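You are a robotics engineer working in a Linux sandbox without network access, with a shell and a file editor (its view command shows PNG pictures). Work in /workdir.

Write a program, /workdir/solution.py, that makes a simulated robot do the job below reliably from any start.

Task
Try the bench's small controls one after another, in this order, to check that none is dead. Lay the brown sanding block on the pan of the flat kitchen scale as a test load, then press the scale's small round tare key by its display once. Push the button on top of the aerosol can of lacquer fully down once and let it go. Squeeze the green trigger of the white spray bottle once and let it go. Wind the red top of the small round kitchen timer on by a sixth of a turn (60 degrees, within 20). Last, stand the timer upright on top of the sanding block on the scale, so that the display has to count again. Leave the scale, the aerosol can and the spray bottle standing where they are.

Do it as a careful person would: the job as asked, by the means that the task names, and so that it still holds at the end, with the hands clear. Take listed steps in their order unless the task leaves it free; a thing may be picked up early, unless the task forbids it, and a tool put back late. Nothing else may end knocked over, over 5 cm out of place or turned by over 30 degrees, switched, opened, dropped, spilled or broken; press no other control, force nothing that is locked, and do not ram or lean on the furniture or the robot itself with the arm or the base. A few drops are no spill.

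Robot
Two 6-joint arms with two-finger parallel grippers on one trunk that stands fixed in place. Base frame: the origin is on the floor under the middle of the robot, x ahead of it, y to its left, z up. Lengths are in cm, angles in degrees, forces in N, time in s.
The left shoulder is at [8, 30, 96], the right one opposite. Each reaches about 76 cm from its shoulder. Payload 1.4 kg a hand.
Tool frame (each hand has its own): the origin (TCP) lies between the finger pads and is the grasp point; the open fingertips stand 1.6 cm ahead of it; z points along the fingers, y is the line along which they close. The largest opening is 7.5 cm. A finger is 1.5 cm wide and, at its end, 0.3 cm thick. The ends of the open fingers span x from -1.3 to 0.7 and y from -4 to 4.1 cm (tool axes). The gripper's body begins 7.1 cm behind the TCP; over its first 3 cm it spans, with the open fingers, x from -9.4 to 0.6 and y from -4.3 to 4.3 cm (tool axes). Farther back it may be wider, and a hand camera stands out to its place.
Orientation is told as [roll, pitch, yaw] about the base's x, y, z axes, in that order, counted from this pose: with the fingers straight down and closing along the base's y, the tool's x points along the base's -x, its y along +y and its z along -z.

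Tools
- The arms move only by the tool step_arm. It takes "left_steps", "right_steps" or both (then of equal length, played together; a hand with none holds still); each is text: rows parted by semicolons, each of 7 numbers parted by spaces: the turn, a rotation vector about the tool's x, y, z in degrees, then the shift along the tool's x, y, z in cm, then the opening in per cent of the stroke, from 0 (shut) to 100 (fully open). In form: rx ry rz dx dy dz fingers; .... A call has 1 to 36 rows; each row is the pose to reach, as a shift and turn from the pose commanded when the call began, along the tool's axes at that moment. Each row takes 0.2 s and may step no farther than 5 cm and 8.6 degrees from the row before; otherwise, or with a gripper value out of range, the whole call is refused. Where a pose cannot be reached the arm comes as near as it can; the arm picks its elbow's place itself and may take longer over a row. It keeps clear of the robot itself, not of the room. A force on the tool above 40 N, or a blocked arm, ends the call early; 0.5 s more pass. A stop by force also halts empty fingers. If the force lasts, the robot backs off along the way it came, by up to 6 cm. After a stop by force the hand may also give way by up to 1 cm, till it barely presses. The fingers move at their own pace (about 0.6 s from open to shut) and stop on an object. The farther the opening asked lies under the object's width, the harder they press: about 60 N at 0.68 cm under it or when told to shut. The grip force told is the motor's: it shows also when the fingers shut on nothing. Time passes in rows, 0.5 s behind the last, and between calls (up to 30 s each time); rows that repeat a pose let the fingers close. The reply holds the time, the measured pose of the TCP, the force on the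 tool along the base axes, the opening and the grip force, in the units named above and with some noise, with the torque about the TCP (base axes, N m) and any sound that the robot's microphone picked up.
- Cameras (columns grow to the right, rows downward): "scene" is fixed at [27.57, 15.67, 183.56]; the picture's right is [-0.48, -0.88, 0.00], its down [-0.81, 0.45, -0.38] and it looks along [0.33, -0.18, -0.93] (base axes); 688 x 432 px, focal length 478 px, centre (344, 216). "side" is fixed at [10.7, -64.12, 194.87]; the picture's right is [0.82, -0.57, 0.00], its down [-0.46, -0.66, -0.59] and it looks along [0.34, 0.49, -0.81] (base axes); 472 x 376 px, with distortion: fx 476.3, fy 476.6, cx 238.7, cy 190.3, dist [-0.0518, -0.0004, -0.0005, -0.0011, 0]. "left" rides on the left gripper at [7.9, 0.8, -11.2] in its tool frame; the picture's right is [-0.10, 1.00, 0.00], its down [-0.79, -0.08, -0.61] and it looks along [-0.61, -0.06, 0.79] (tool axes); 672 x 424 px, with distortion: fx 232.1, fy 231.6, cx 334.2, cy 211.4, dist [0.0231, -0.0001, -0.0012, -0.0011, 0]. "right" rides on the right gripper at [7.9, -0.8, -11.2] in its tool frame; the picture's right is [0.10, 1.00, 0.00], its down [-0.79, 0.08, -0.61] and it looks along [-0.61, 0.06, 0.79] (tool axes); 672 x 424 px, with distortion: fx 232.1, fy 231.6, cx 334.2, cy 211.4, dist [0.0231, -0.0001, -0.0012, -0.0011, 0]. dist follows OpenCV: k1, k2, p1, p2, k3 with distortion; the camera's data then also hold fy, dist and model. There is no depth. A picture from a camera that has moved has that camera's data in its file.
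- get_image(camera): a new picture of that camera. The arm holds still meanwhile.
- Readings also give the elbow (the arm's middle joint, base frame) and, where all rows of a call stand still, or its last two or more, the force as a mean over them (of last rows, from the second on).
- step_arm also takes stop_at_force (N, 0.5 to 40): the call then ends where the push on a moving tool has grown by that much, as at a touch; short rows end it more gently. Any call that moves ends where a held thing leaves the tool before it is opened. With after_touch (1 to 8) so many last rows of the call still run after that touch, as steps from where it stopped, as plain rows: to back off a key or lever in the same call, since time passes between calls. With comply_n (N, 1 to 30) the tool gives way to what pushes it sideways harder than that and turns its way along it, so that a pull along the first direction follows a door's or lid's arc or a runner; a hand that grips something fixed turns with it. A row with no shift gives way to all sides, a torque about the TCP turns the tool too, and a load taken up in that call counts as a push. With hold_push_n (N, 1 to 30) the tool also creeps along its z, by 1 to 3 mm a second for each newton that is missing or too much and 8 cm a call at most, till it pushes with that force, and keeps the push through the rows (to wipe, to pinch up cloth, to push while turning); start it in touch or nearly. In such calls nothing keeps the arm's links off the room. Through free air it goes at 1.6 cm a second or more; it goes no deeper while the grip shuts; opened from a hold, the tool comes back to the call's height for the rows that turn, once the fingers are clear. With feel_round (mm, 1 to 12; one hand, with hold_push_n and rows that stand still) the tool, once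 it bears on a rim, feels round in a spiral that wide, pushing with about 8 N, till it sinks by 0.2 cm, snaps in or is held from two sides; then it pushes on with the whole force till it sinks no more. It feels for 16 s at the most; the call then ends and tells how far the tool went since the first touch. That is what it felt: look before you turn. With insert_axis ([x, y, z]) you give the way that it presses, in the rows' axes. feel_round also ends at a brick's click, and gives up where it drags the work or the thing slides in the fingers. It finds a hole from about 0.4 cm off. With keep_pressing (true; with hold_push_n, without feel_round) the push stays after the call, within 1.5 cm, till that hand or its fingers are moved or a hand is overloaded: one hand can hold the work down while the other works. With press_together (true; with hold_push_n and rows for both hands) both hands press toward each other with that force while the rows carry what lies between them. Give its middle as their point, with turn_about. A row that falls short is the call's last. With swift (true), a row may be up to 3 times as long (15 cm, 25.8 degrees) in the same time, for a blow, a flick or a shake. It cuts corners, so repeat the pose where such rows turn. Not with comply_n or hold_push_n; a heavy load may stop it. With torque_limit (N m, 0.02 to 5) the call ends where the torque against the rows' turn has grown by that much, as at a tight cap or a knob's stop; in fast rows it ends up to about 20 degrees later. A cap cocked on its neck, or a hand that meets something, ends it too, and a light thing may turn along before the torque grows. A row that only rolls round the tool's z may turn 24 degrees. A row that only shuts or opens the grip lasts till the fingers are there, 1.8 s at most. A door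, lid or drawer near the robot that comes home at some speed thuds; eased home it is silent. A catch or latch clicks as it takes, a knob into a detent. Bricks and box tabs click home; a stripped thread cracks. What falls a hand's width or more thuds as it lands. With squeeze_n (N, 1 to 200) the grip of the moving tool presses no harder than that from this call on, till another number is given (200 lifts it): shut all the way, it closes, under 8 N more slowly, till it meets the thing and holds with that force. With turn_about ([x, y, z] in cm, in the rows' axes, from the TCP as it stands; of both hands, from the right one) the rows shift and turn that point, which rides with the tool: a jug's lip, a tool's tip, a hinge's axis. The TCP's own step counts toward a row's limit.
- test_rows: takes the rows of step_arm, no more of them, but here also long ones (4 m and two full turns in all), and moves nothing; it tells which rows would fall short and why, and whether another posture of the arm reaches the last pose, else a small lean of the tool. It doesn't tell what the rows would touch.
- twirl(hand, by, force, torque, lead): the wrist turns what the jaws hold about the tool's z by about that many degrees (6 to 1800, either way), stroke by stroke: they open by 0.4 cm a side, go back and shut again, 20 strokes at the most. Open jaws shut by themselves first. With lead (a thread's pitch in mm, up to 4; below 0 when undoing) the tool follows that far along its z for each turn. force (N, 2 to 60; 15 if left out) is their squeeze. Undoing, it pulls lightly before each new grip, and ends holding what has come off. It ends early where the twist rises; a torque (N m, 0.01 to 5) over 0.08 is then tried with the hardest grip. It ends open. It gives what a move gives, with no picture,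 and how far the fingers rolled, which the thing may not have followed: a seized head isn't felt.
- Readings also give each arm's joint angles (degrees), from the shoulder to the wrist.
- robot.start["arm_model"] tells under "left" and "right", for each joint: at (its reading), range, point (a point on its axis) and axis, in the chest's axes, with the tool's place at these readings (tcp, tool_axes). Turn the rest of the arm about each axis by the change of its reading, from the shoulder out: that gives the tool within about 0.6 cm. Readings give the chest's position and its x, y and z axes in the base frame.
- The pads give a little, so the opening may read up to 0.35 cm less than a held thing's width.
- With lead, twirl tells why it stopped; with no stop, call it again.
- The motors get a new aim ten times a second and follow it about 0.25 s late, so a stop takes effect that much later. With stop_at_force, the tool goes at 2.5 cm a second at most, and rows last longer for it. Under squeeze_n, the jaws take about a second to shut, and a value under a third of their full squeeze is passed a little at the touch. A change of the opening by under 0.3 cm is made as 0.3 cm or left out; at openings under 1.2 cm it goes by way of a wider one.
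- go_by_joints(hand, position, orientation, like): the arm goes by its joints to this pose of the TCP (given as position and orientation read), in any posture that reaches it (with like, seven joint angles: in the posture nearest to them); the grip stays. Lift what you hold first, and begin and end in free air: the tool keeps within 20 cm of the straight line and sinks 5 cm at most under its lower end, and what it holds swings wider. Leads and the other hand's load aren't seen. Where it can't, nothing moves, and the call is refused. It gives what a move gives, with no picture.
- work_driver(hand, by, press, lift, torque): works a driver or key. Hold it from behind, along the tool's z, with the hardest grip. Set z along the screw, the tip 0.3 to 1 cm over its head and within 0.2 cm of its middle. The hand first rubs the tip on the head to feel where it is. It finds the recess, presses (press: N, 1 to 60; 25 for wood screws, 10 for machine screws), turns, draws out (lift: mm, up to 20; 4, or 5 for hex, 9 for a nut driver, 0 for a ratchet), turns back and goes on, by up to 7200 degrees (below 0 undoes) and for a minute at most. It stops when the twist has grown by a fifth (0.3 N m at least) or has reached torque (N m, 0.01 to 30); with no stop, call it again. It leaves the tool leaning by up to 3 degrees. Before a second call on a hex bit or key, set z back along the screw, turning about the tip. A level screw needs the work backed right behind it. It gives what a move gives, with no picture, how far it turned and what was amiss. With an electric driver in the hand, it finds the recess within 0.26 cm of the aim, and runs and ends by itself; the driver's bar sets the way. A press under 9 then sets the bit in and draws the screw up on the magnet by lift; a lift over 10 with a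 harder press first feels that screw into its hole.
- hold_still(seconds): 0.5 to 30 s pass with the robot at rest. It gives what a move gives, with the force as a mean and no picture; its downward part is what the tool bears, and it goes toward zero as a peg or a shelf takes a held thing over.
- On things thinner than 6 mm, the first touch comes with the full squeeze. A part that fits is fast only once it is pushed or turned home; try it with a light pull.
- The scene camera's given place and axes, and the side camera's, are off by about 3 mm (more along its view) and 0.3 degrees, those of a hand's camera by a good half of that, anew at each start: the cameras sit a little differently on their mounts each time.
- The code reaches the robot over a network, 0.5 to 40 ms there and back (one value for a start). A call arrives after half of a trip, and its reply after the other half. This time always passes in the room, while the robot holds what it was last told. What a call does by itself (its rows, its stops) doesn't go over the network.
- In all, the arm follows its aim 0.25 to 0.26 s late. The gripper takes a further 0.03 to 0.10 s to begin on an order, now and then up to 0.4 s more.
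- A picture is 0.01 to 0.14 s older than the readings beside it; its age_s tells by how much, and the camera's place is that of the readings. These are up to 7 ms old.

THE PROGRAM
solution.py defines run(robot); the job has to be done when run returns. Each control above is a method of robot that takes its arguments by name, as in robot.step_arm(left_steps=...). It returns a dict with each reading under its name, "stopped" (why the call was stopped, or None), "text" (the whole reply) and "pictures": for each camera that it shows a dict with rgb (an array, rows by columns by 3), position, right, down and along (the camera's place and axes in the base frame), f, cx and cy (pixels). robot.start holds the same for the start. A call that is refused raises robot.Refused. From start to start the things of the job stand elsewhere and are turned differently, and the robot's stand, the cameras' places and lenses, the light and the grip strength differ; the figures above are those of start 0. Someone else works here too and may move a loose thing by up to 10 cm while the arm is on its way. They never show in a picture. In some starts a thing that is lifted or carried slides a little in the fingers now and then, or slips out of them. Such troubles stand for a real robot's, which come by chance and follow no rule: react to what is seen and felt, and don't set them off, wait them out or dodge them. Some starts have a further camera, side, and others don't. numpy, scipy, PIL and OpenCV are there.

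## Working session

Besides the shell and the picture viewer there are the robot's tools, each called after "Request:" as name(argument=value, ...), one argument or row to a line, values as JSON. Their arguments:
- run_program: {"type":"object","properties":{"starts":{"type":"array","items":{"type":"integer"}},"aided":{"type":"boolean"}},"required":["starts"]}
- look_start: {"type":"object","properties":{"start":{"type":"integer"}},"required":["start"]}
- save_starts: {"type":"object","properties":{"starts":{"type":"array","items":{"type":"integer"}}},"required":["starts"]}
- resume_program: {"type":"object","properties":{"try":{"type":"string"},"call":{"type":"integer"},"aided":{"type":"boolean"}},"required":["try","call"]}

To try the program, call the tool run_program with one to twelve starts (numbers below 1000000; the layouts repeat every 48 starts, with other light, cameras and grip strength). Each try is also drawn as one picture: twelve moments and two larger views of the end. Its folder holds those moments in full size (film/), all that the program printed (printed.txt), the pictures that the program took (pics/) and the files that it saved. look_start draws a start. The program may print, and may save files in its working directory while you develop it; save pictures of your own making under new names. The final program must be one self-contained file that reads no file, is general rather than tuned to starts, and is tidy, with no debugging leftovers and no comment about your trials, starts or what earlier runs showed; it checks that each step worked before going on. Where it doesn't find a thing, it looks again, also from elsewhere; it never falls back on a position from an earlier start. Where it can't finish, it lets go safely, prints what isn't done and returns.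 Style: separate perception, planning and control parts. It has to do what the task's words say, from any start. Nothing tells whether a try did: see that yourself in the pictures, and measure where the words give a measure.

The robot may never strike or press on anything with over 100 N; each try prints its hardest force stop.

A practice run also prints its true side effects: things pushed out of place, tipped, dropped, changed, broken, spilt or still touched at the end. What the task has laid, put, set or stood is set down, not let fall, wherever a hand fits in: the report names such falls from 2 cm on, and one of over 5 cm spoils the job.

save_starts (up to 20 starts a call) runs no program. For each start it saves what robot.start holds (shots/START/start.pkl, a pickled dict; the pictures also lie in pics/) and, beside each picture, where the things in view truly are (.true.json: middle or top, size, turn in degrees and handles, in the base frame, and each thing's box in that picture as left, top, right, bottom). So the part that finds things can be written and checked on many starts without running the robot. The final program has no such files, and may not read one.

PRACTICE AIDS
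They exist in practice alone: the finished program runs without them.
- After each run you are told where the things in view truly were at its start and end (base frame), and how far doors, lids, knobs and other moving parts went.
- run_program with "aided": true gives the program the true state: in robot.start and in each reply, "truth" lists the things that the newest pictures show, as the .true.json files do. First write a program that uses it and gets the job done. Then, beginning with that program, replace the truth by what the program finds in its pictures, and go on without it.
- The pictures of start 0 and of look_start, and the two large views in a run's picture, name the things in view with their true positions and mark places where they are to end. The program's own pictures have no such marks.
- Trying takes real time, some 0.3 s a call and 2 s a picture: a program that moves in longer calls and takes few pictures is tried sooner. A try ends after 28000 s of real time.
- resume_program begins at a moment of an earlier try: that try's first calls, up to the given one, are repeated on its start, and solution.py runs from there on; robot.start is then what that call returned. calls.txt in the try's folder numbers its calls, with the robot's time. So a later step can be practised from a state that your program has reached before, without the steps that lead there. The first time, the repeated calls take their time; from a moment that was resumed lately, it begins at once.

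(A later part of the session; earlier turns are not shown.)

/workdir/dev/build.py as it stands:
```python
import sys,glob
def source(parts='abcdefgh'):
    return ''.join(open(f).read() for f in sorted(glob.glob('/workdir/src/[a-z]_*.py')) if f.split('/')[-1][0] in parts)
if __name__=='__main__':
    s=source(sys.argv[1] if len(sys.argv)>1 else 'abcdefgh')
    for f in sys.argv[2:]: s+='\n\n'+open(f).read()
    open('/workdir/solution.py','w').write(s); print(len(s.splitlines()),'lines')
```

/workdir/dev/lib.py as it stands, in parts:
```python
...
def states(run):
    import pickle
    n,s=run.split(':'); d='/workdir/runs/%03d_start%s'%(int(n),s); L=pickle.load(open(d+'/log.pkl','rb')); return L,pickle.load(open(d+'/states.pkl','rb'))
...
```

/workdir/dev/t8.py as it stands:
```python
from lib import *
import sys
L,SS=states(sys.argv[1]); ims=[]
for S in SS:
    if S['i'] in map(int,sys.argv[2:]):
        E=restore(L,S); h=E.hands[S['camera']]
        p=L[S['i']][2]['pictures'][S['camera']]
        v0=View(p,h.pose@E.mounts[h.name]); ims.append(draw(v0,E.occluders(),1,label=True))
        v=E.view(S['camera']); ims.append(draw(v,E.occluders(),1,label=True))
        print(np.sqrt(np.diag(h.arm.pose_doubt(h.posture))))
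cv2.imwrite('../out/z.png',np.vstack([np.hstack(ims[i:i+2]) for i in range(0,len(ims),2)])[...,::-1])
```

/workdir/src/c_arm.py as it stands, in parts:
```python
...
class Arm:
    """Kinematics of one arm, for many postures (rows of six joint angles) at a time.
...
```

```bash
cd /workdir/dev; export OMP_NUM_THREADS=1; for s in 23 17; do sed -n '/wind_timer ==/,/stand_timer ==/p' ../runs/025_start$s/out.txt | grep  "follow\|look\|set_fingers\|load" | sed 's/T bl[^ ]* [^ ]* [^ ]* //; s/lag.*//' | cut -c1-150; done;  sed -n '/wind_timer ==/,/TROUBLE/p' ../runs/025_start6/out.txt | tail -4 | cut -c1-330
```

```text
519.5 #267 follow l 3 (69.8,22.8,89.5 az-28 t55) 
519.5 #267 set_fingers (7.5,) 7.48 ti[72.7, 21.8, 81.7]|-82,0 61.8 -0.0 -0.0 -0.0
519.5 #268 look ok ti(72.8,21.1,80.0|1)  ti[72.7, 21.8, 81.7]|-82,0 61.8 -0.0 -0.0 -0.0
523.5 #269 follow l 2 (72.8,21.1,84.2 az-28 t55) 
528.8 #274 look ok ti(72.7,21.1,80.0|1)  ti[72.8, 21.9, 81.7]|-81,0 51.5 -0.0 -0.0 -0.0
530.4 #276 look ok ti(72.7,21.1,80.0|1)  ti[72.8, 21.9, 81.7]|-81,0 51.4 -0.0 -0.0 -0.0
533.2 #277 set_fingers (0,) 6.13 ti[72.7, 21.9, 81.7]|-81,0 51.3 -0.0 -0.0 -0.0
535.2 #278 follow l 1 (72.7,21.2,86.1 az-28 t54) 
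541.8 #279 follow l 2 (61.6,-0.1,90.5 az-23 t54) 
543.1 #281 view left sc0.87 ca0.47 bo0.23 bl0.84 ti0.64 d=[ 0.1  0.3 -0.2  1.  -0.1  0. ] load ti(61.8,0.2,86.6|6 lean1)
543.1 #283 look ok bl(62.2,-0.4,81.8|169)  ti[61.9, 0.6, 88.2]|-76,1 51.3 -0.0 -0.0 -0.0
550.0 #284 follow l 1 (61.9,-0.2,90.5 az-19 t54) 
554.0 #288 view left sc0.89 ca0.53 bo0.70 bl0.94 ti0.68 d=[ 0.1  0.2 -0.1  0.1  0.   0.4] load ti(62.2,-0.2,86.7|10)
554.0 #288 look ok bl(62.0,-0.3,81.8|169)  ti[62.2, 0.1, 88.4]|-73,0 51.3 -0.0 -0.0 -0.0
557.4 #289 follow l 2 (61.8,-0.1,88.1 az-19 t54) 
559.3 #290 set_fingers (7.5,) 7.50 ti[62.3, 0.0, 86.5]|-73,0 50.9 -0.0 -0.0 -0.0
562.6 #291 follow l 2 (58.7,0.9,93.5 az-19 t54) 
562.6 #292 look ok ti(62.4,-0.2,84.8|9)  ti[62.3, 0.0, 86.5]|-73,0 50.6 -0.0 -0.0 -0.0
569.1 #293 follow l 1 (32.0,36.0,108.0 az-22 t43) 
273.1 #137 follow l 1 (65.6,31.4,89.2 az-18 t45) 
273.1 #137 set_fingers (7.5,) 7.49 ti[67.5, 30.9, 81.7]|-60,0 65.7 -0.0 -0.0 -0.0
273.1 #138 look ok ti(68.1,30.8,80.0|1)  ti[67.5, 30.9, 81.7]|-60,0 65.7 -0.0 -0.0 -0.0
277.3 #139 follow l 2 (68.1,30.8,83.3 az-18 t45) 
280.0 #142 look ok ti(68.5,30.6,80.0|1)  ti[67.6, 31.0, 81.7]|-60,0 60.1 -0.0 -0.0 -0.0
282.8 #145 look ok ti(68.5,30.6,80.0|1)  ti[67.6, 31.0, 81.7]|-60,0 59.8 -0.0 -0.0 -0.0
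285.4 #146 set_fingers (0,) 6.08 ti[67.6, 31.1, 81.7]|-60,0 59.7 -0.0 -0.0 -0.0
287.3 #147 follow l 1 (68.5,30.7,85.3 az-18 t45) 
294.8 #148 follow l 2 (61.3,0.3,90.1 az-18 t45) 
300.1 #153 view left sc0.96 ca0.68 bo0.74 bl0.75 ti0.66 d=[-0.3 -0.2 -0.3  0.4  0.2 -0.4] load ti(61.0,0.2,86.3|0)
300.1 #153 look ok bl(61.7,-0.2,81.8|-9)  ti[59.9, 0.4, 88.1]|-60,0 59.5 -0.0 -0.0 -0.0
303.5 #154 follow l 2 (61.7,-0.0,87.7 az-18 t45) 
305.4 #155 set_fingers (7.5,) 7.49 ti[61.1, 0.1, 86.5]|-60,0 59.1 -0.0 -0.0 -0.0
308.7 #156 follow l 2 (59.0,0.9,93.5 az-18 t45) 
308.7 #157 look ok ti(61.9,0.2,84.8|1)  ti[61.1, 0.1, 86.5]|-60,0 58.7 -0.0 -0.0 -0.0
315.2 #158 follow l 1 (32.0,36.0,108.0 az-22 t43) 
227.4 #106 set_fingers (0,) 6.08 T bl[57.4, -4.9, 83.3]|-20,0 ti[60.9, 16.2, 81.7]|-85,0 65.3 -0.0 -0.0 -0.0
229.4 #107 follow l 1 (60.9,15.4,85.4 az-39 t40) lag [ 0.   0.1 -0.5  0.1  0.7  0.2]
232.0 #108 STOP stopped in row 10 (left hand): the held thing left the tool; the commanded pose is now the measured one
232.7 #109 TROUBLE Failure('the left arm was stopped (stopped in row 10 (left hand): the held thing left the tool; the commanded pose is now the measured one)') bl[57.4, -4.9, 83.3]|-20,0 ti[60.6, 11.4, 81.7]|-95,0 65.0 -0.0 -0.0 -0.0
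```

```bash
cd /workdir/dev; export OMP_NUM_THREADS=1; cat > t24.py <<'E'
from lib import *
import sys,pickle
run=sys.argv[1]; L,SS=states(run); a,b=map(int,sys.argv[2:4]); h=sys.argv[4]; arm=Arm(L[0][2],h); T={}; last={}
for i,(n,k,o) in enumerate(L[:b+1]):
    if not o: continue
    T.update({t['name']:t for t in o.get('truth',[])}); last.update(o)
    if i>=a and n=='step_arm': print(i,len(k[h+'_steps'].split(';')),k[h+'_steps'].split(';')[-1],o[h+'_position'],o[h+'_joint angles'],o[h+'_ft_force'],T['kitchen timer']['centre'],T['dial']['now'])
E
python3 t24.py 25:23 267 277 left; python3 t24.py 25:17 137 146 left; grep -h "#26[89] \|#27[0-6] " ../runs/025_start23/out.txt | cut -c1-130; python3 t8.py 25:23 268 274
```

```text
267 19 29.790 6.510 18.945 1.849 2.448 1.908 100.000 [70.02, 23.63, 90.15] [1.3, 53.2, 0.0, 60.3, 13.4, 68.7, -16.0] [-0.1, -0.3, 1.1] [72.7, 21.8, 81.7] 61.8
269 16 -0.601 -0.077 0.147 1.890 -0.105 5.944 100.000 [73.32, 22.05, 84.8] [2.9, 67.6, 0.0, 44.9, 14.2, 70.3, -15.4] [-8.7, 0.3, 1.1] [72.8, 21.9, 81.7] 52.1
270 4 0.439 -0.723 0.169 -0.595 -0.323 -0.302 100.000 [73.26, 21.82, 84.83] [3.1, 67.6, 0.0, 44.9, 14.2, 70.1, -15.1] [-0.6, 1.3, -0.8] [72.8, 21.9, 81.7] 51.9
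271 4 0.137 0.097 0.582 0.200 -0.044 -0.017 100.000 [72.84, 21.84, 83.75] [3.1, 67.6, 0.0, 46.8, 13.2, 70.1, -15.5] [7.2, -0.3, -0.9] [72.8, 21.9, 81.7] 51.8
272 4 -0.189 -1.098 0.051 -1.409 0.151 -0.463 100.000 [73.25, 21.77, 85.17] [3.1, 67.4, 0.0, 44.6, 14.7, 69.9, -15.4] [-3.3, -0.1, -1.7] [72.8, 21.9, 81.7] 51.7
273 4 -0.458 0.510 -0.287 0.705 0.041 0.169 100.000 [73.17, 21.85, 84.63] [3.0, 67.4, 0.0, 45.8, 13.5, 70.0, -15.4] [8.0, -0.2, -0.4] [72.8, 21.9, 81.7] 51.5
275 4 0.262 0.211 0.913 0.029 -0.311 -0.144 100.000 [72.84, 21.72, 84.33] [3.3, 66.8, 0.0, 47.2, 13.2, 70.3, -15.9] [9.6, 0.3, -1.0] [72.8, 21.9, 81.7] 51.4
277 7 -0.000 -0.000 -0.000 0.000 0.000 0.000 0.000 [72.69, 21.67, 84.35] [3.3, 66.6, 0.0, 47.5, 13.5, 70.4, -16.0] [0.2, 1.0, -1.3] [72.7, 21.9, 81.7] 51.3
137 8 15.023 4.549 13.839 1.832 0.998 2.575 100.000 [65.91, 31.67, 88.02] [-3.6, 51.3, 0.0, 60.5, 28.0, 77.7, -20.1] [-7.3, -1.9, -1.1] [67.5, 30.9, 81.7] 65.7
139 17 -0.194 -0.601 -0.014 1.765 -0.334 6.163 100.000 [68.08, 30.97, 82.05] [-2.8, 61.5, 0.0, 54.9, 23.6, 77.7, -19.6] [-7.9, -0.2, 0.2] [67.6, 31.0, 81.7] 60.3
140 4 0.579 -0.401 0.158 -0.429 -0.468 -0.444 100.000 [68.18, 30.71, 82.16] [-2.6, 61.4, 0.0, 55.1, 23.1, 77.5, -19.3] [2.2, 0.5, 1.1] [67.6, 31.0, 81.7] 60.2
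141 4 0.567 0.754 0.390 0.373 -0.180 -0.031 100.000 [68.0, 30.58, 82.13] [-2.6, 61.5, 0.0, 54.7, 24.0, 77.3, -19.8] [-5.4, -0.5, -1.3] [67.6, 31.0, 81.7] 60.1
143 4 -0.671 -0.197 0.182 -0.460 0.088 0.521 100.000 [68.71, 30.39, 82.58] [-2.3, 62.5, 0.0, 52.1, 24.8, 77.5, -19.5] [-8.7, 0.4, 0.9] [67.6, 31.0, 81.7] 59.9
144 4 0.209 -0.487 0.447 -0.246 -0.068 -0.295 100.000 [68.58, 30.28, 82.29] [-2.2, 62.2, 0.0, 53.4, 23.6, 77.5, -19.6] [2.3, 0.4, 0.6] [67.6, 31.0, 81.7] 59.8
146 7 0.000 -0.000 -0.000 0.000 0.000 0.000 0.000 [68.57, 30.23, 82.3] [-2.2, 62.1, 0.0, 53.6, 23.5, 77.5, -19.6] [6.3, 0.8, -0.1] [67.6, 31.1, 81.7] 59.7
519.5 #268 view left sc0.69 ti0.75 ca0.60 bl0.72 d=[-0.1 -0.1  0.2 -0.4  0.2 -0.1]
519.5 #268 look ok ti(72.8,21.1,80.0|1)  T bl[62.2, -0.1, 83.3]|169,0 ti[72.7, 21.8, 81.7]|-82,0 61.8 -0.0 -0.0 -0.0
523.5 #269 follow l 2 (72.8,21.1,84.2 az-28 t55) lag [ 0.3  0.3  0.3  0.3 -0.5  0.3]
528.8 #273 settle [ 0.17  0.08  0.13  0.09 -0.46 -0.02]
528.8 #274 view left sc0.61 ti0.83 ca0.60 bl0.67 d=[-0.   0.2 -0.2 -0.2  0.3  0.2]
528.8 #274 look ok ti(72.7,21.1,80.0|1)  T bl[62.2, -0.1, 83.3]|169,0 ti[72.8, 21.9, 81.7]|-81,0 51.5 -0.0 -0.0 -0.0
530.4 #275 settle [-0.04  0.04 -0.3   0.42  0.13  0.02]
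530.4 #276 view left sc0.65 ti0.83 ca0.60 bl0.74 d=[-0.   0.1 -0.1 -0.1  0.1  0.1]
530.4 #276 look ok ti(72.7,21.1,80.0|1)  T bl[62.2, -0.1, 83.3]|169,0 ti[72.8, 21.9, 81.7]|-81,0 51.4 -0.0 -0.0 -0.0
[0.18 0.16 0.05 0.1  0.26 0.42]
[0.16 0.16 0.04 0.1  0.24 0.4 ]
```

```bash
cd /workdir; wc -l src/*.py; cat src/a_head.py src/b_models.py src/c_arm.py
```

```text
  131 src/a_head.py
  182 src/b_models.py
  136 src/c_arm.py
  259 src/d_perc.py
  186 src/e_eyes.py
  298 src/f_plan.py
  147 src/g_control.py
  284 src/h_job.py
 1623 total
"""Bench check: load and tare the scale, try the can and the sprayer, wind the timer.

Lengths are in cm, angles in degrees and forces in N. A pose is a 4 x 4 matrix
in the base frame. The parts are: geometry, the models of the things and of the
hand, perception, planning, control, and last the job itself.
"""
import contextlib
import functools
import itertools
from dataclasses import dataclass

import cv2
import numpy as np
from scipy.linalg import block_diag
from scipy.ndimage import gaussian_filter1d, minimum_filter1d
from scipy.sparse.csgraph import dijkstra
from scipy.spatial.transform import Rotation

HANDS = ("left", "right")
UP = np.array([0.0, 0.0, 1.0])


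class Failure(Exception):
    """A step that cannot be done as things stand."""


# =============================================================================
# Geometry
# =============================================================================

FINGERS_DOWN = np.diag([-1.0, 1.0, -1.0])


def unit(v):
    return v / (np.linalg.norm(v, axis=-1, keepdims=True) + 1e-12)


def dot(a, b):
    return np.sum(a * b, axis=-1)


def wrap(angle):
    return (angle + 180.0) % 360.0 - 180.0


def rotation(vector):
    """Rotation matrix (or matrices) of a rotation vector."""
    return Rotation.from_rotvec(np.array(vector, float), degrees=True).as_matrix()


def rotation_vector(matrix):
    return Rotation.from_matrix(matrix[..., :3, :3]).as_rotvec(degrees=True)


def pose(position=(0, 0, 0), axes=np.eye(3)):
    result = np.eye(4)
    result[:3, :3], result[:3, 3] = axes, position
    return result


def inverse(a):
    return np.linalg.inv(a)


def transform(a, points):
    """Points carried by a pose; or a list of points, by each of a list of poses."""
    shift = a[:3, 3] if a.ndim == 2 else a[:, None, :3, 3]
    return np.asarray(points, float) @ np.swapaxes(a[..., :3, :3], -1, -2) + shift


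def shifted(a, by):
    """The pose moved along the base axes."""
    return pose(by) @ a


def turned(a, vector, about):
    """The pose turned by a rotation vector (base axes) about a point."""
    return pose(about, rotation(vector)) @ pose(-np.asarray(about, float)) @ a


def nudged(a, change, about):
    """The pose shifted by the first half of change and turned by the second."""
    return shifted(turned(a, change[3:], about), change[:3])


def change_between(a, b):
    return np.concatenate([b[..., :3, 3] - a[..., :3, 3], rotation_vector(b @ inverse(a))], axis=-1)


def travel(a, b):
    """How far it is between two poses, with a turn counted by the way of a point 20 cm out."""
    change = change_between(a, b)
    return np.hypot(np.linalg.norm(change[..., :3], axis=-1),
                    20 * np.radians(np.linalg.norm(change[..., 3:], axis=-1)))


def between(a, b, fractions):
    """Poses on the straight way from a to b."""
    changes = np.outer(fractions, change_between(a, b))
    poses = np.tile(a, (len(changes), 1, 1))
    poses[:, :3, 3] += changes[:, :3]
    poses[:, :3, :3] = rotation(changes[:, 3:]) @ a[:3, :3]
    return poses


def standing(position, yaw):
    return pose(position, rotation(UP * yaw))


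def yaw_of(a):
    return np.degrees(np.arctan2(a[1, 0], a[0, 0]))


def lean_of(a):
    return np.degrees(np.arccos(np.clip(a[2, 2], -1, 1)))


def bearing(vector):
    return np.degrees(np.arctan2(vector[1], vector[0]))


def read_pose(readings, hand):
    turn = Rotation.from_euler("xyz", readings[f"{hand}_orientation"], degrees=True)
    return pose(readings[f"{hand}_position"], turn.as_matrix() @ FINGERS_DOWN)


def tool_axes(azimuth, tilt):
    """Fingers raised by tilt from straight down toward azimuth, closing level."""
    return rotation(UP * azimuth) @ rotation([0, -tilt, 0]) @ FINGERS_DOWN


# =============================================================================
# Models of the things (own frame: origin under the middle, z up)
# =============================================================================

BENCH_TOP = 80.0
COLOURS = ("cork", "red", "teal", "lcd", "spot", "dark", "plain")


def level(z, half_x, half_y=None, corner=None, x=0.0, y=0.0):
    """A level outline: a circle, or a rectangle with rounded corners."""
    half_y = half_x if half_y is None else half_y
    corner = min(half_x, half_y) if corner is None else corner
    angle = np.radians(np.arange(7.5, 360, 15))
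    way = np.c_[np.cos(angle), np.sin(angle)]
    xy = np.sign(way) * [half_x - corner, half_y - corner] + 1.004 * corner * way + [x, y]
    return np.c_[xy, np.full(len(xy), z)]


def loft(*parts):
    """Edges of a closed solid, given as outlines from the bottom up with a colour between each two.

    Each row holds a point on the rim of a coloured face, the rim's direction, the
    normals of the face and of its neighbour, the way out of the face, the length
    that the point stands for, the colour, and whether the neighbour's colour differs.
    """
    outlines, colours = list(parts[::2]), list(parts[1::2])
    shrunk = [o.mean(0) + 1e-3 * (o - o.mean(0)) for o in (outlines[0], outlines[-1])]
    v = np.array([shrunk[0], *outlines, shrunk[1]])
    colours = [colours[0], *colours, colours[-1]]
    quads = np.stack([v[:-1], np.roll(v[:-1], -1, 1), np.roll(v[1:], -1, 1), v[1:]], 2)
    normals = unit(np.cross(quads[:, :, 2] - quads[:, :, 0], quads[:, :, 3] - quads[:, :, 1]))
    rows = []
    for i, j in np.ndindex(quads.shape[:2]):
        for side, (di, dj) in enumerate([(-1, 0), (0, 1), (1, 0), (0, -1)]):
            if colours[i] is None or not 0 <= i + di < len(quads):
                continue
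            normal, other = normals[i, j], normals[i + di, (j + dj) % quads.shape[1]]
            differs = colours[i] != "plain" and colours[i + di] not in (None, colours[i])
            if not differs and normal @ other > 0.9999:
                continue
            a, b = quads[i, j, side], quads[i, j, (side + 1) % 4]
            length = np.linalg.norm(b - a)
            count = int(np.ceil(length / 0.6))
            for k in range(count):
                rows.append([*(a + (b - a) * (k + 0.5) / count), *unit(b - a), *normal, *other,
                             *unit(np.cross(b - a, normal)), length / count,
                             COLOURS.index(colours[i]), differs])
    return np.array(rows)


@dataclass
class Model:
    edges: list       # what a camera sees of it: lofts
    prisms: list      # what a hand must keep clear of: x, y, half x, half y, corner, bottom, top
    marks: list       # coloured patches to search for: colour, place, width
    symmetry: float   # the turn after which it looks the same; 0 for a round thing

    def __post_init__(self):
        self.edges = np.concatenate(self.edges)


BLOCK_SIZE = np.array([11.0, 6.2, 3.0])
TIMER_RADIUS, TIMER_HEIGHT = 3.1, 6.4
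DIAL_GRIP_HEIGHT = 4.5  # fingertips down to here hold the dial and miss the body
PAN, PAN_SIZE = np.array([1.8, 0.0, 1.8]), np.array([14.0, 14.6])
TARE_KEY = np.array([-8.6, -5.5, 2.1])
DISPLAY = np.array([-8.6, 0.0, 1.8])
CAN_BUTTON = np.array([0.0, 0.0, 19.9])
TRIGGER_GRIP = np.array([0.0, -1.55, 19.5])  # midway between trigger and neck, low enough to miss the head

MODELS = {
    "scale": Model(
        [loft(level(1.25, 10.9, 8.37, 2.0), "plain", level(1.8, 10.9, 8.37, 2.0)),
         loft(level(1.8, 0.89, x=-8.6, y=-5.5), "dark", level(1.97, 0.89, x=-8.6, y=-5.5)),
         loft(level(1.8, 1.18, 2.98, 0.02, x=-8.6), "lcd", level(1.82, 1.18, 2.98, 0.02, x=-8.6))],
        [(0, 0, 11, 8.5, 2.0, 0, 1.8), (-8.6, -5.5, 0.9, 0.9, 0.9, 0, 2.1)],
        [("spot", TARE_KEY, 1.8), ("lcd", DISPLAY, 3.0)], 360),
    "block": Model(
        [loft(level(0.3, 5.45, 3.06, 0.35), "cork", level(2.7, 5.45, 3.06, 0.35), "cork",
              level(3.0, 5.1, 2.7, 0.35))],
        [(0, 0, 5.5, 3.1, 0, 0, 3.0)], [("cork", (0, 0, 2.0), 6.0)], 180),
    "timer": Model(
        [loft(level(0, 3.1), "plain", level(3.4, 3.12), "plain", level(5.07, 3.0), "red", level(5.42, 3.0),
              "red", level(5.85, 2.73), "red", level(6.44, 1.0))],
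        [(0, 0, 3.1, 3.1, 3.1, 0, TIMER_HEIGHT)], [("red", (0, 0, 5.8), 5.0)], 0),
    "can": Model(
        [loft(level(0, 3.27), "plain", level(12.85, 3.27), "teal", level(15.11, 3.27), "plain",
              level(16.5, 2.97), "plain", level(17.3, 1.97), "plain", level(18, 1.51)),
         loft(level(18.6, 0.8), "plain", level(19.85, 0.8))],
        [(0, 0, 3.3, 3.3, 3.3, 0, 16.5), (0, 0, 2.4, 2.4, 2.4, 0, 18.0), (0, 0, 0.8, 0.8, 0.8, 0, 19.9)],
        [("teal", (0, 0, 14.5), 2.5), ("spot", (0, 0, 16.0), 6.0)], 0),
    "bottle": Model(
        [loft(level(0, 2.6, 5.4), "plain", level(9.5, 2.6, 5.4), "plain", level(12, 2.6, 4.48), "plain",
              level(14, 2.4, 3.44), "plain", level(16, 1.85, 2.4), "plain", level(18, 1.39), "plain",
              level(20.75, 1.39), "teal", level(20.77, 1.54), "teal", level(22.43, 1.54), None,
              level(24, 0.96)),
         loft(level(20.08, 0.56, 0.27, 0.1, y=-4.2), "teal", level(22, 0.56, 0.27, 0.1, y=-4.4), "teal",
              level(24.4, 0.56, 0.27, 0.1, y=-3.76), None, level(24.6, 0.56, 0.27, 0.1, y=-3.76)),
         loft(level(25.28, 0.7, 0.5, 0.1, y=-5.3), "teal", level(26.56, 0.7, 0.5, 0.1, y=-5.3)),
         loft(level(24.3, 1.2, 4.2, 0.3, y=-0.2), None, level(24.4, 1.2, 4.2, 0.3, y=-0.2), "plain",
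              level(26.2, 1.2, 3.95, 0.3, y=-0.45), "plain", level(26.9, 1.0, 3.45, 0.3, y=-0.85))],
        [(0, 0, 2.9, 5.5, 2.6, 0, 12.0), (0, 0, 2.6, 4.5, 2.4, 0, 14.5), (0, 0, 2.3, 3.2, 2.3, 0, 17.0),
         (0, 0, 1.6, 1.6, 1.6, 0, 22.5), (0, -4.2, 0.6, 0.5, 0, 20.0, 24.0), (0, -0.1, 1.3, 4.4, 0.3, 23.5, 27.0),
         (0, 3.0, 1.3, 1.3, 0, 22.0, 24.0), (0, -5.2, 0.7, 0.7, 0, 25.2, 26.6)],
        [("teal", (0, 0, 21.7), 2.0), ("teal", (0, -5.3, 26.0), 1.5)], 360),
    "stamp": Model(
        [loft(level(0.45, 1.41, 3.02, 0.1), "cork", level(1.95, 1.41, 3.02, 0.1)),
         loft(level(3.5, 0.6), None, level(4.5, 0.6), "cork", level(6.3, 1.38), "cork", level(7.2, 1.38),
              "cork", level(7.6, 1.1))],
        [(0, 0, 1.5, 3.1, 0, 0, 2.2), (0, 0, 0.9, 0.9, 0.9, 0, 5.0), (0, 0, 1.5, 1.5, 1.5, 5.0, 7.8)],
        [("cork", (0, 0, 3.5), 3.0)], 180),
}
THINGS = tuple(MODELS)
NEEDED = set(THINGS) - {"stamp"}  # the stamp only has to be kept clear of
CARRIED = {"scale": ("block", "timer"), "block": ("timer",)}  # what may rest on a thing
WEIGHTS = {"block": 0.7, "timer": 1.8}
SEATS = {"block": ("scale", PAN, np.array([2.5, 2.5, 1.0])),  # where a thing is to end, and its leeway there
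         "timer": ("block", BLOCK_SIZE * UP, np.array([2.2, 1.2, 1.0]))}


def distances(name, place, points, limit=10.0):
    """How far points lie outside a thing's prisms (below zero inside), up to a limit."""
    prisms = np.array(MODELS[name].prisms).reshape(-1, 7)
    local = transform(inverse(place), points)
    bounds = np.r_[(np.abs(prisms[:, :2]) + prisms[:, 2:4]).max(0, initial=0), prisms[:, 6].max(initial=0)]
    near = np.all(np.abs(local) < bounds + limit, axis=-1)
    x, y, z = local[near].reshape(-1, 3).T[..., None]
    middle_x, middle_y, half_x, half_y, corner, bottom, top = prisms.T
    dx, dy = np.abs(x - middle_x) - half_x + corner, np.abs(y - middle_y) - half_y + corner
    aside = np.hypot(dx.clip(0), dy.clip(0)) + np.maximum(dx, dy).clip(None, 0) - corner
    above = np.maximum(z - top, bottom - z)
    outside = np.hypot(aside.clip(0), above.clip(0)) + np.maximum(aside, above).clip(None, 0)
    result = np.full(near.shape, float(limit))
    result[near] = outside.min(1, initial=limit)
    return result


# The hand, in its tool frame. A finger is told from its root to its tip by rows of:
# z, x of its back and front edges, y of its inner and outer faces (fingers shut).
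STROKE = 7.5
TIP, TIP_RADIUS = np.array([0.1, 0.0, 1.0]), 0.55  # centre and radius of the fingers' round end
FINGER_EDGE = np.array([0.85, 0.0, -0.5])         # a point on their straight front edge
FINGER = np.array([(-6.3, -9.4, 0.85, 0.25, 2.25),
                   (-5.3, -6.5, 0.85, 0.2, 2.25),
                   (-3.0, -4.05, 0.85, 0.1, 1.18),
                   (-1.6, -2.73, 0.85, 0.0, 0.6),
                   (0.0, -1.71, 0.85, 0.0, 0.32),
                   (1.2, -0.65, 0.7, 0.0, 0.23),
                   (1.38, -0.44, 0.4, 0.0, 0.2)])


def finger_loft(side):
    outlines = [level(z, (front - back) / 2, (outer - inner) / 2, 0.03, (front + back) / 2,
                      side * (STROKE + outer + inner) / 2) for z, back, front, inner, outer in FINGER[1:]]
    return loft(outlines[0], None, *[part for o in outlines[1:] for part in (o, "dark")][:-1])


MODELS["open fingers"] = Model([finger_loft(-1), finger_loft(1)], [], [], 360)


@functools.lru_cache(maxsize=None)
def finger_balls(opening):
    """Balls (centre, radius) that fill both fingers."""
    balls = []
    for z in (1.1, 0.4, -0.4, -1.2, -2.1, -3.1, -4.3, -5.7):
        back, front, inner, outer = (np.interp(z, FINGER[:, 0], column) for column in FINGER.T[1:])
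        radius = max(0.45, (outer - inner) / 2)
        count = int(np.ceil((front - back) / (1.7 * radius)))
        for x, side in itertools.product(np.linspace(back + radius, front - radius, count), (-1, 1)):
            balls.append((x, side * (opening + inner + outer) / 2, z, radius))
    return np.array(balls)


def palm_balls(hand):
    """Balls that fill the gripper's body, and its camera on the stalk."""
    side = 0.8 if hand == "left" else -0.8
    return np.array([*[(x, y, -7.8, 1.4) for x in (-8.3, -5.7, -3.1, -0.5) for y in (-3.2, -1.1, 1.1, 3.2)],
                     *[(-4.3, 0, z, 3.2) for z in (-10.5, -13.5, -16.7)], (-8.2, 0, -9.3, 1.9),
                     *[(x, side * x / 8, -11.7, 0.8) for x in (-0.5, 1.0, 2.5, 4.0, 5.5)],
                     (8.0, side, -11.7, 1.7)])


# =============================================================================
# Model of an arm
# =============================================================================

def signed_angle(a, b, axis):
    """The angle about an axis from a to b."""
    return np.degrees(np.arctan2(dot(np.cross(a, b), axis), dot(a, b) - dot(a, axis) * dot(b, axis)))


def spun(axis, angles, vectors):
    return (rotation(np.outer(angles, axis)) @ vectors[..., None])[..., 0]


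class Arm:
    """Kinematics of one arm, for many postures (rows of six joint angles) at a time.

    The true posture is the motors' reading plus offsets, which are learnt from the hand's camera.
    The wrist's offsets are large and lasting, but with the arm at HOME its TCP is read true.
    """

    JOINTS = [0, 1, 3, 4, 5, 6]
    HOME = np.array([0.0, 0.0, 90.0, 90.0, 90.0, 0.0])
    WRIST = np.array([0.0, 0.0, 0.0, 1.0, 1.0, 1.0])
    STIFFNESS = np.array([80.0, 80.0, 80.0, 10.0, 10.0, 10.0])  # N m per radian
    LASTING = np.array([0.7, 0.7, 0.7, 1.0, 1.0, 1.0])          # the offsets' share that is kept from look to look
    WANDER = np.array([0.2, 0.25, 0.3, 0.5, 0.5, 0.5])          # and what comes anew

    def __init__(self, start, hand):
        model = {key: np.array(value, float) for key, value in start["arm_model"][hand].items()}
        chest = pose(start["chest position"], np.array(start["chest axes"]).T)
        self.zero, self.limits = model["at"][self.JOINTS], model["range"][self.JOINTS]
        self.points = transform(chest, model["point"][self.JOINTS])
        self.axes = unit(model["axis"][self.JOINTS] @ chest[:3, :3].T)
        self.tool = chest @ pose(model["tcp"], Rotation.from_matrix(model["tool_axes"].T).as_matrix())
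        self.wrist = self.points[4] + dot(self.points[5] - self.points[4], self.axes[4]) * self.axes[4]
        upper, fore = np.diff(self.points[1:4], axis=0)
        self.straight = self.zero[2] - signed_angle(upper, fore, self.axes[1])
        self.palm = palm_balls(hand)
        motor = self.wrist + 6.5 * unit(self.points[4] - self.wrist)
        self.limbs = [(1, np.linspace(*self.points[1:3], 6)[2:], 4.8),
                      (2, np.linspace(*self.points[2:4], 7), 4.5), (3, np.array([motor]), 4.2)]
        self.offsets, self.doubt = np.zeros(6), np.diag((4.5 * self.WRIST) ** 2)
        self.shift = np.zeros(3)  # of the whole arm, making up for the wrist's offsets

    def links(self, postures):
        """How each of the six links has moved from where the model gives it."""
        change = np.atleast_2d(postures) - self.zero
        links = np.tile(np.eye(4), (len(change), 6, 1, 1))
        turns = rotation((change[..., None] * self.axes).reshape(-1, 3)).reshape(-1, 6, 3, 3)
        links[..., :3, :3] = turns
        links[..., :3, 3] = self.points - (turns @ self.points[..., None])[..., 0]
        links[:, 0, :3, 3] += self.shift
        for k in range(1, 6):
            links[:, k] = links[:, k - 1] @ links[:, k]
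        return links

    def poses(self, postures):
        return self.links(postures)[:, 5] @ self.tool

    def postures(self, poses):
        """The postures that reach the poses; NaN where a pose is too far."""
        motion = shifted(np.reshape(poses, (-1, 4, 4)), -self.shift) @ inverse(self.tool)
        base, shoulder, elbow, bend = self.points[:4]
        swing_axis, pitch_axis, _, _, side_axis, roll_axis = self.axes
        wrist = motion[:, :3, :3] @ self.wrist + motion[:, :3, 3]
        swing = signed_angle(self.wrist - base, wrist - base, swing_axis)
        wrist = base + spun(swing_axis, -swing, wrist - base)
        ahead, aside = (spun(swing_axis, -swing, motion[:, :3, :3] @ v) for v in (roll_axis, side_axis))
        pitch = signed_angle(roll_axis, ahead, pitch_axis)
        ahead, aside = spun(pitch_axis, -pitch, ahead), spun(pitch_axis, -pitch, aside)
        side = signed_angle(roll_axis, ahead, side_axis)
        roll = signed_angle(side_axis, spun(side_axis, -side, aside), roll_axis)
        span = wrist - spun(pitch_axis, pitch, self.wrist - bend) - shoulder
        upper, fore = elbow - shoulder, bend - elbow
        cosine = (dot(span, span) - upper @ upper - fore @ fore) / 2 / np.sqrt((upper @ upper) * (fore @ fore))
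        fold = np.degrees(np.arccos(cosine.clip(-1, 1))) + self.straight - self.zero[2]
        lift = signed_angle(upper + spun(pitch_axis, fold, fore), span, pitch_axis)
        result = self.zero + np.c_[swing, lift, fold, pitch - lift - fold, side, roll]
        result[:, [0, 3, 5]] = wrap(result[:, [0, 3, 5]])
        result[np.abs(cosine) > 1] = np.nan
        return result

    def slack(self, postures):
        """Degrees left to the nearest joint limit or to a stretched elbow."""
        read = postures - self.offsets
        room = np.minimum(read - self.limits[:, 0], self.limits[:, 1] - read)
        room[:, 2] = np.minimum(room[:, 2], (np.minimum(read, postures)[:, 2] - self.straight - 12) / 2)
        return np.nan_to_num(room.min(1), nan=-90.0)

    def balls(self, postures, opening):
        """Centres (for each posture) and radii of the balls that fill the arm, the palm and last the fingers."""
        links = self.links(postures)
        hand = np.concatenate([self.palm, finger_balls(round(opening, 1))])
        groups = [(links[:, k], centres, np.full(len(centres), radius)) for k, centres, radius in self.limbs]
        groups.append((links[:, 5] @ self.tool, hand[:, :3], hand[:, 3]))
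        return (np.concatenate([transform(link, centres) for link, centres, _ in groups], axis=1),
                np.concatenate([radii for _, _, radii in groups]))

    def jacobian(self, posture, at):
        """How a point on the hand shifts, and the hand turns, for a degree of each joint."""
        links = self.links(posture)[0]
        axes = (links[:, :3, :3] @ self.axes[..., None])[..., 0]
        points = (links[:, :3, :3] @ self.points[..., None])[..., 0] + links[:, :3, 3]
        return np.c_[np.radians(np.cross(axes, at - points)), axes].T

    def strain(self, posture, force, at):
        """How far past a posture the soft joints must be commanded to exert a force at a point."""
        torque = np.degrees(force @ self.jacobian(posture, at)[:3]) / 100
        return np.degrees(torque / self.STIFFNESS)

    def sensitivity(self, posture):
        """How the hand's true pose changes for a degree of each offset."""
        here, home = (self.jacobian(q, self.poses(q)[0, :3, 3]) for q in (posture, self.HOME))
        here[:3] -= home[:3] * self.WRIST
        return here

    def pose_doubt(self, posture):
        """Covariance of the hand's true pose."""
        sensitivity = self.sensitivity(posture)
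        return sensitivity @ self.doubt @ sensitivity.T + np.diag(1e-4 * np.ones(6))

    def age(self):
        """Lets what was learnt at the last look fade."""
        self.offsets = self.LASTING * self.offsets
        self.doubt = np.outer(self.LASTING, self.LASTING) * self.doubt + np.diag(self.WANDER ** 2)

    def learn(self, reading, seen, doubt):
        """Corrects the offsets: with the motors at this reading, the hand was seen at a pose."""
        for _ in range(3):
            posture = reading + self.offsets
            undo = np.linalg.pinv(self.sensitivity(posture), rcond=0.01)
            self.offsets = self.offsets + undo @ change_between(self.poses(posture)[0], seen)
            read, true = self.poses([self.HOME, self.HOME + self.WRIST * self.offsets])[:, :3, 3]
            self.shift = read - true
        self.doubt = undo @ doubt @ undo.T
```

```bash
cd /workdir; cat src/d_perc.py
```

```text
# =============================================================================
# Perception
# =============================================================================

# Doubts of a pose: standard deviations of its shift along and its turn about the base axes.
FIXED = np.full(6, 1e-4)
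RESTING = np.array([0.3, 0.3, 0.03, 0.1, 0.1, 2.0])
LOOSE = np.array([1.0, 1.0, 1.0, 5.0, 5.0, 5.0])
SURE, LOST = 0.6, 0.45  # support of a thing that is taken as seen, and as gone


def ramp(value, low, high):
    return np.clip((value - low) / (high - low), 0, 1)


def colour_maps(rgb):
    """For each of COLOURS, how strongly each pixel shows it; the last two follow the brightness."""
    image = cv2.GaussianBlur(rgb.astype(np.float32), (0, 0), 0.6)
    pixels = image[::3, ::3].reshape(-1, 3)
    pixels = pixels[(pixels.max(1) < 250) & (pixels.min(1) > 0.7 * pixels.max(1))]
    white = np.median(pixels[pixels.sum(1) >= np.median(pixels.sum(1))], axis=0)
    red, green, blue = np.moveaxis(image / white, -1, 0)
    grey = (red + green + blue) / 3 + 0.06
    around = cv2.morphologyEx(grey, cv2.MORPH_CLOSE, np.ones((61, 61), np.uint8))
    return np.stack([
        ramp(np.minimum(green - blue, 2 * (red - green)) / grey, 0.06, 0.30),
        ramp((red - 2 * green + blue) / grey, 0.15, 0.75) * ramp((red - blue) / grey, 0.0, 0.2),
        ramp((np.minimum(green, 1.2 * blue) - red) / grey, 0.12, 0.50),
        ramp((green - (red + blue) / 2) / grey, 0.015, 0.085),
        ramp(1 - grey / around, 0.1, 0.55),
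        -3 * np.sqrt(grey), 5 * np.sqrt(grey)]).astype(np.float32)


def camera_of(picture):
    axes = np.array([picture["right"], picture["down"], picture["along"]], float).T
    return pose(picture["position"], Rotation.from_matrix(axes).as_matrix())


class View:
    """A picture, its camera's pose, and the robot's balls (centre, radius) that hide things in it."""

    def __init__(self, picture, camera, balls=np.empty((0, 4))):
        self.maps = colour_maps(picture["rgb"])
        self.camera = camera
        self.focal = np.array([picture["f"], picture.get("fy", picture["f"])])
        self.centre = np.array([picture["cx"], picture["cy"]])
        self.distortion = np.array(picture.get("dist", np.zeros(5)), float)
        balls = balls[np.linalg.norm(balls[:, :3] - self.eye, axis=1) > balls[:, 3] + 2]
        self.balls = np.c_[transform(inverse(camera), balls[:, :3]), balls[:, 3] + 0.15]

    @property
    def eye(self):
        return self.camera[:3, 3]

    def project(self, points):
        local = (points - self.eye) @ self.camera[:3, :3]
        depth = np.maximum(local[..., 2], 1e-3)
        x, y = np.clip(local[..., 0] / depth, -3, 3), np.clip(local[..., 1] / depth, -3, 3)
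        k1, k2, p1, p2, k3 = self.distortion
        r2 = x * x + y * y
        gain = 1 + r2 * (k1 + r2 * (k2 + r2 * k3))
        bent = np.stack([x * gain + 2 * p1 * x * y + p2 * (r2 + 2 * x * x),
                         y * gain + 2 * p2 * x * y + p1 * (r2 + 2 * y * y)], -1)
        return np.where(r2[..., None] < 4, bent * self.focal + self.centre, -1e3)

    def at_height(self, pixels, z):
        """Where the rays through pixels meet a level plane; far away if they never do."""
        flat = cv2.undistortPoints(((pixels - self.centre) / self.focal)[None], np.eye(3), self.distortion)
        rays = np.c_[flat.reshape(-1, 2), np.ones(len(pixels))] @ self.camera[:3, :3].T
        reach = (z - self.eye[2]) / rays[:, 2:]
        return self.eye + np.where(reach > 0, reach, 1e4) * rays

    def shows(self, points):
        """Which points lie in the picture and not behind the robot."""
        pixels = self.project(points)
        inside = np.all((pixels > 3) & (pixels < np.array(self.maps.shape[:0:-1]) - 4), axis=-1)
        local = (points - self.eye) @ self.camera[:3, :3]
        along = unit(local) @ self.balls[:, :3].T
        aside = dot(self.balls[:, :3], self.balls[:, :3]) - along ** 2
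        before = (along > 0) & (along < np.linalg.norm(local, axis=-1, keepdims=True))
        return inside & ~np.any(before & (aside < self.balls[:, 3] ** 2), axis=-1)

    def sample(self, colour, points):
        """The colour maps (an index into COLOURS for each point) read at the points."""
        pixels = np.clip(self.project(points), 0, np.array(self.maps.shape[:0:-1]) - 1.001)
        u, v = np.moveaxis(pixels.astype(int), -1, 0)
        a, b = np.moveaxis(pixels % 1, -1, 0)
        maps = self.maps
        return ((maps[colour, v, u] * (1 - a) + maps[colour, v, u + 1] * a) * (1 - b)
                + (maps[colour, v + 1, u] * (1 - a) + maps[colour, v + 1, u + 1] * a) * b)


class Contour:
    """The edges that a thing at a place would show in a view, with other things about it."""

    def __init__(self, view, name, place, others=None):
        self.view = view
        edges = MODELS[name].edges
        sight = transform(inverse(place), view.eye) - edges[:, :3]
        facing, neighbour_facing = dot(edges[:, 6:9], sight) > 0, dot(edges[:, 9:12], sight) > 0
        chosen = facing & (~neighbour_facing | (edges[:, 17] > 0))
        edges, sight = edges[chosen], sight[chosen]
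        own_rays = edges[:, None, :3] + unit(sight)[:, None] * np.arange(1, 10, 1.5)[:, None]
        edges = edges[distances(name, np.eye(4), own_rays).min(1) > -0.35]

        points = transform(place, edges[:, :3])
        sight = points - view.eye
        across = np.cross(edges[:, 3:6] @ place[:3, :3].T, unit(sight))
        across *= np.sign(dot(across, edges[:, 12:15] @ place[:3, :3].T))[:, None]
        pixel = np.linalg.norm(sight, axis=1) / view.focal[0]
        pixel *= (unit(sight) @ view.camera[:3, 2]).clip(0.4) ** 1.5
        length = edges[:, 15] * np.linalg.norm(across, axis=1) / pixel

        seen = view.shows(points)
        for other, other_place in (others or {}).items():
            if other != name:
                rays = points[seen, None] - sight[seen, None] * np.geomspace(0.015, 0.8, 18)[:, None]
                seen[seen] = distances(other, other_place, rays, 0).min(1) >= 0
        self.in_sight = min(1.0, length[seen].sum() / min(length.sum() / 3 + 1e-9, 300))  # 1: enough to judge by
        self.points, self.outward = points[seen], unit(across[seen])
        self.pixel, self.length = pixel[seen], length[seen]
        self.colour = edges[seen, 16].astype(int)
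        self.plain = self.colour == COLOURS.index("plain")

    def weights(self):
        """The points' shares of the contour, each colour in sight counting alike."""
        totals = np.bincount(self.colour, self.length, len(COLOURS))
        weights = self.length / np.maximum(totals[self.colour], 30.0)
        return weights / max(weights.sum(), 1.0)

    def contrast(self, gap, moved):
        """For each set of moved points, how much more colour lies gap pixels inside than outside."""
        step = self.outward * (gap * self.pixel)[:, None]
        fall = self.view.sample(self.colour, moved - step) - self.view.sample(self.colour, moved + step)
        return np.where(self.plain, np.abs(fall), fall).clip(0, 0.8) @ self.weights()

    def search(self, reach):
        """Offset (pixels, outward) and strength of the likeliest edge near each point."""
        offsets = np.arange(-reach - 3, reach + 4.0)
        steps = offsets[None, :, None] * (self.outward * self.pixel[:, None])[:, None]
        line = self.view.sample(self.colour[:, None], self.points[:, None] + steps)
        fall = 0.6 * (line[:, 1:-3] - line[:, 3:-1]) + 0.4 * (line[:, :-4] - line[:, 4:])
        fall = np.where(self.plain[:, None], np.abs(fall), fall)
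        offsets, before, here, after = offsets[3:-3], fall[:, :-2], fall[:, 1:-1], fall[:, 2:]
        peaks = np.where((here >= before) & (here > after), here.clip(0, 0.8), 0)
        best = np.argmax(peaks * np.exp(-0.5 * (offsets / reach) ** 2), axis=1)
        pick = np.arange(len(best)), best
        bend = np.minimum(before[pick] - 2 * here[pick] + after[pick], -1e-6)
        fine = np.clip(0.5 * (before[pick] - after[pick]) / bend, -0.5, 0.5)
        return offsets[best] + fine, ramp(peaks[pick], 0.08, 0.3)

    def support(self):
        """The share of the contour that the picture bears out; less where little of it is in sight."""
        offset, strength = self.search(3)
        slack = np.maximum(1.0, 0.08 / self.pixel)
        borne_out = (strength * ramp(-np.abs(offset) / slack, -2.5, -1.2)) @ self.weights()
        return float(borne_out * self.in_sight)


def levers(contour, about):
    """By how many pixels the edges move outward for a change of pose about a point."""
    turning = np.radians(np.cross(contour.points - about, contour.outward))
    return np.c_[contour.outward, turning] / contour.pixel[:, None]


def refine(view, places, doubt, reaches, others=None, camera_doubt=np.diag(FIXED ** 2), pivot=None,
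           camera_change=np.zeros(6)):
    """Fits the things' places, and within camera_doubt (a covariance) the camera, to a view's edges.

    The view's camera is corrected, turning about the pivot and beginning from camera_change.
    Gives the fitted places and the covariance of the camera's pose that remains.
    """
    start = view.camera
    pivot = view.eye if pivot is None else pivot
    prior = block_diag(np.linalg.inv(camera_doubt), *[np.diag(doubt ** -2.0)] * len(places))
    change, information = np.r_[camera_change, np.zeros(6 * len(places))], prior
    fitted, view.camera = dict(places), nudged(start, camera_change, pivot)
    for reach in reaches if places else ():
        rows, offsets, weights = [], [], []
        for k, name in enumerate(places, 1):
            contour = Contour(view, name, fitted[name], others)
            offset, strength = contour.search(reach)
            row = np.zeros((len(offset), len(prior)))
            row[:, :6] = -levers(contour, pivot + change[:3])
            row[:, 6 * k:6 * k + 6] = levers(contour, fitted[name][:3, 3])
            rows.append(row)
            offsets.append(offset)
            weights.append(strength * contour.length * np.where(contour.plain, 0.03, 0.12))
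        rows, offsets, weights = map(np.concatenate, (rows, offsets, weights))
        step = np.zeros(len(prior))
        for tolerance in np.geomspace(reach, max(reach / 3, 1.2), 5):
            weighted = rows.T * weights / (1 + ((offsets - rows @ step) / tolerance) ** 2) ** 2
            information = weighted @ rows + prior
            step = np.linalg.solve(information, weighted @ offsets - prior @ change)
        change += step
        view.camera = nudged(start, change[:6], pivot)
        fitted = {name: nudged(places[name], change[6 * k:6 * k + 6], places[name][:3, 3])
                  for k, name in enumerate(places, 1)}
    return fitted, np.linalg.inv(information)[:6, :6]


def likeliest_change(view, places, others, doubt, pivot):
    """Tries many changes of the camera's pose, drawn from its doubt, for the best fit of the contours."""
    contours = [Contour(view, name, place, others) for name, place in places.items()]
    draws = np.random.default_rng(0).standard_normal((700, 6))
    draws[0] = 0
    root, best = np.linalg.cholesky(doubt), np.zeros(6)
    for spread, gap in ((1.3, 6), (0.5, 4), (0.2, 3)):
        trials = best + spread * draws
        changes = trials @ root.T
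        turns = rotation(changes[:, 3:])
        score = -0.15 * dot(trials, trials)
        for contour in contours:
            moved = (contour.points - pivot - changes[:, None, :3]) @ turns + pivot
            score += contour.contrast(gap, moved) * np.sqrt(contour.length.sum())
        best = trials[np.argmax(score)]
    return root @ best


def patches(view, colour, width, height, middle, allowed):
    """Allowed places at a height where the view shows patches of a colour, about as wide as given."""
    size = width * view.focal[0] / max(np.linalg.norm([*middle[:2], height] - view.eye), 12)
    strength = view.maps[COLOURS.index(colour)]
    blob = cv2.GaussianBlur(strength, (0, 0), size / 4) - 0.6 * cv2.GaussianBlur(strength, (0, 0), size * 0.7)
    peaks = (blob == cv2.dilate(blob, np.ones((int(size / 2) | 3,) * 2))) & (blob > 0.08)
    if not peaks.any():
        return []
    points = view.at_height(np.argwhere(peaks)[np.argsort(-blob[peaks]), ::-1], height)
    return points[allowed(points) & view.shows(points)][:10]


def find(view, name, middle, allowed, others, doubt=RESTING):
    """Searches a view for a thing whose foot is level with middle. Gives its support and place."""
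    model = MODELS[name]
    guesses = []
    for colour, mark, width in model.marks:
        steps = np.linspace(-1, 1, 7) * max(1.0, width / 2)
        shifts = np.array(list(itertools.product(steps, steps, [0])))
        for point in patches(view, colour, width, middle[2] + mark[2], middle, allowed):
            if not model.symmetry and colour == "teal":
                point = point + 2.5 * unit((point - view.eye) * [1, 1, 0])  # the band is seen on the near side
            for yaw in np.arange(0, max(model.symmetry, 1), 12):
                place = standing(point, yaw) @ pose(-np.array(mark, float))
                contour = Contour(view, name, place)
                if contour.in_sight > 0.75:
                    gap = max(2.5, 0.7 * (steps[1] - steps[0]) / np.median(contour.pixel))
                    scores = contour.contrast(gap, contour.points + shifts[:, None])
                    guesses.append((scores.max(), shifted(place, shifts[np.argmax(scores)]), int(gap)))
    results = [(0.0, None)]
    for _, place, gap in sorted(guesses, key=lambda guess: -guess[0])[:10]:
        for free, reaches in (([2, 2, 0, 0, 0, 12], (2 * gap + 2, gap + 2)), (0, (4, 3))):
            place = refine(view, {name: place}, np.maximum(doubt, free), reaches)[0][name]
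        overlap = [distances(other, at, transform(place, [0, 0, 1.0])) for other, at in others.items()
                   if other != name]
        if min(overlap, default=1) > 0 and allowed(place[None, :3, 3])[0]:
            results.append((Contour(view, name, place, others).support(), place))
    return max(results, key=lambda result: result[0])
```

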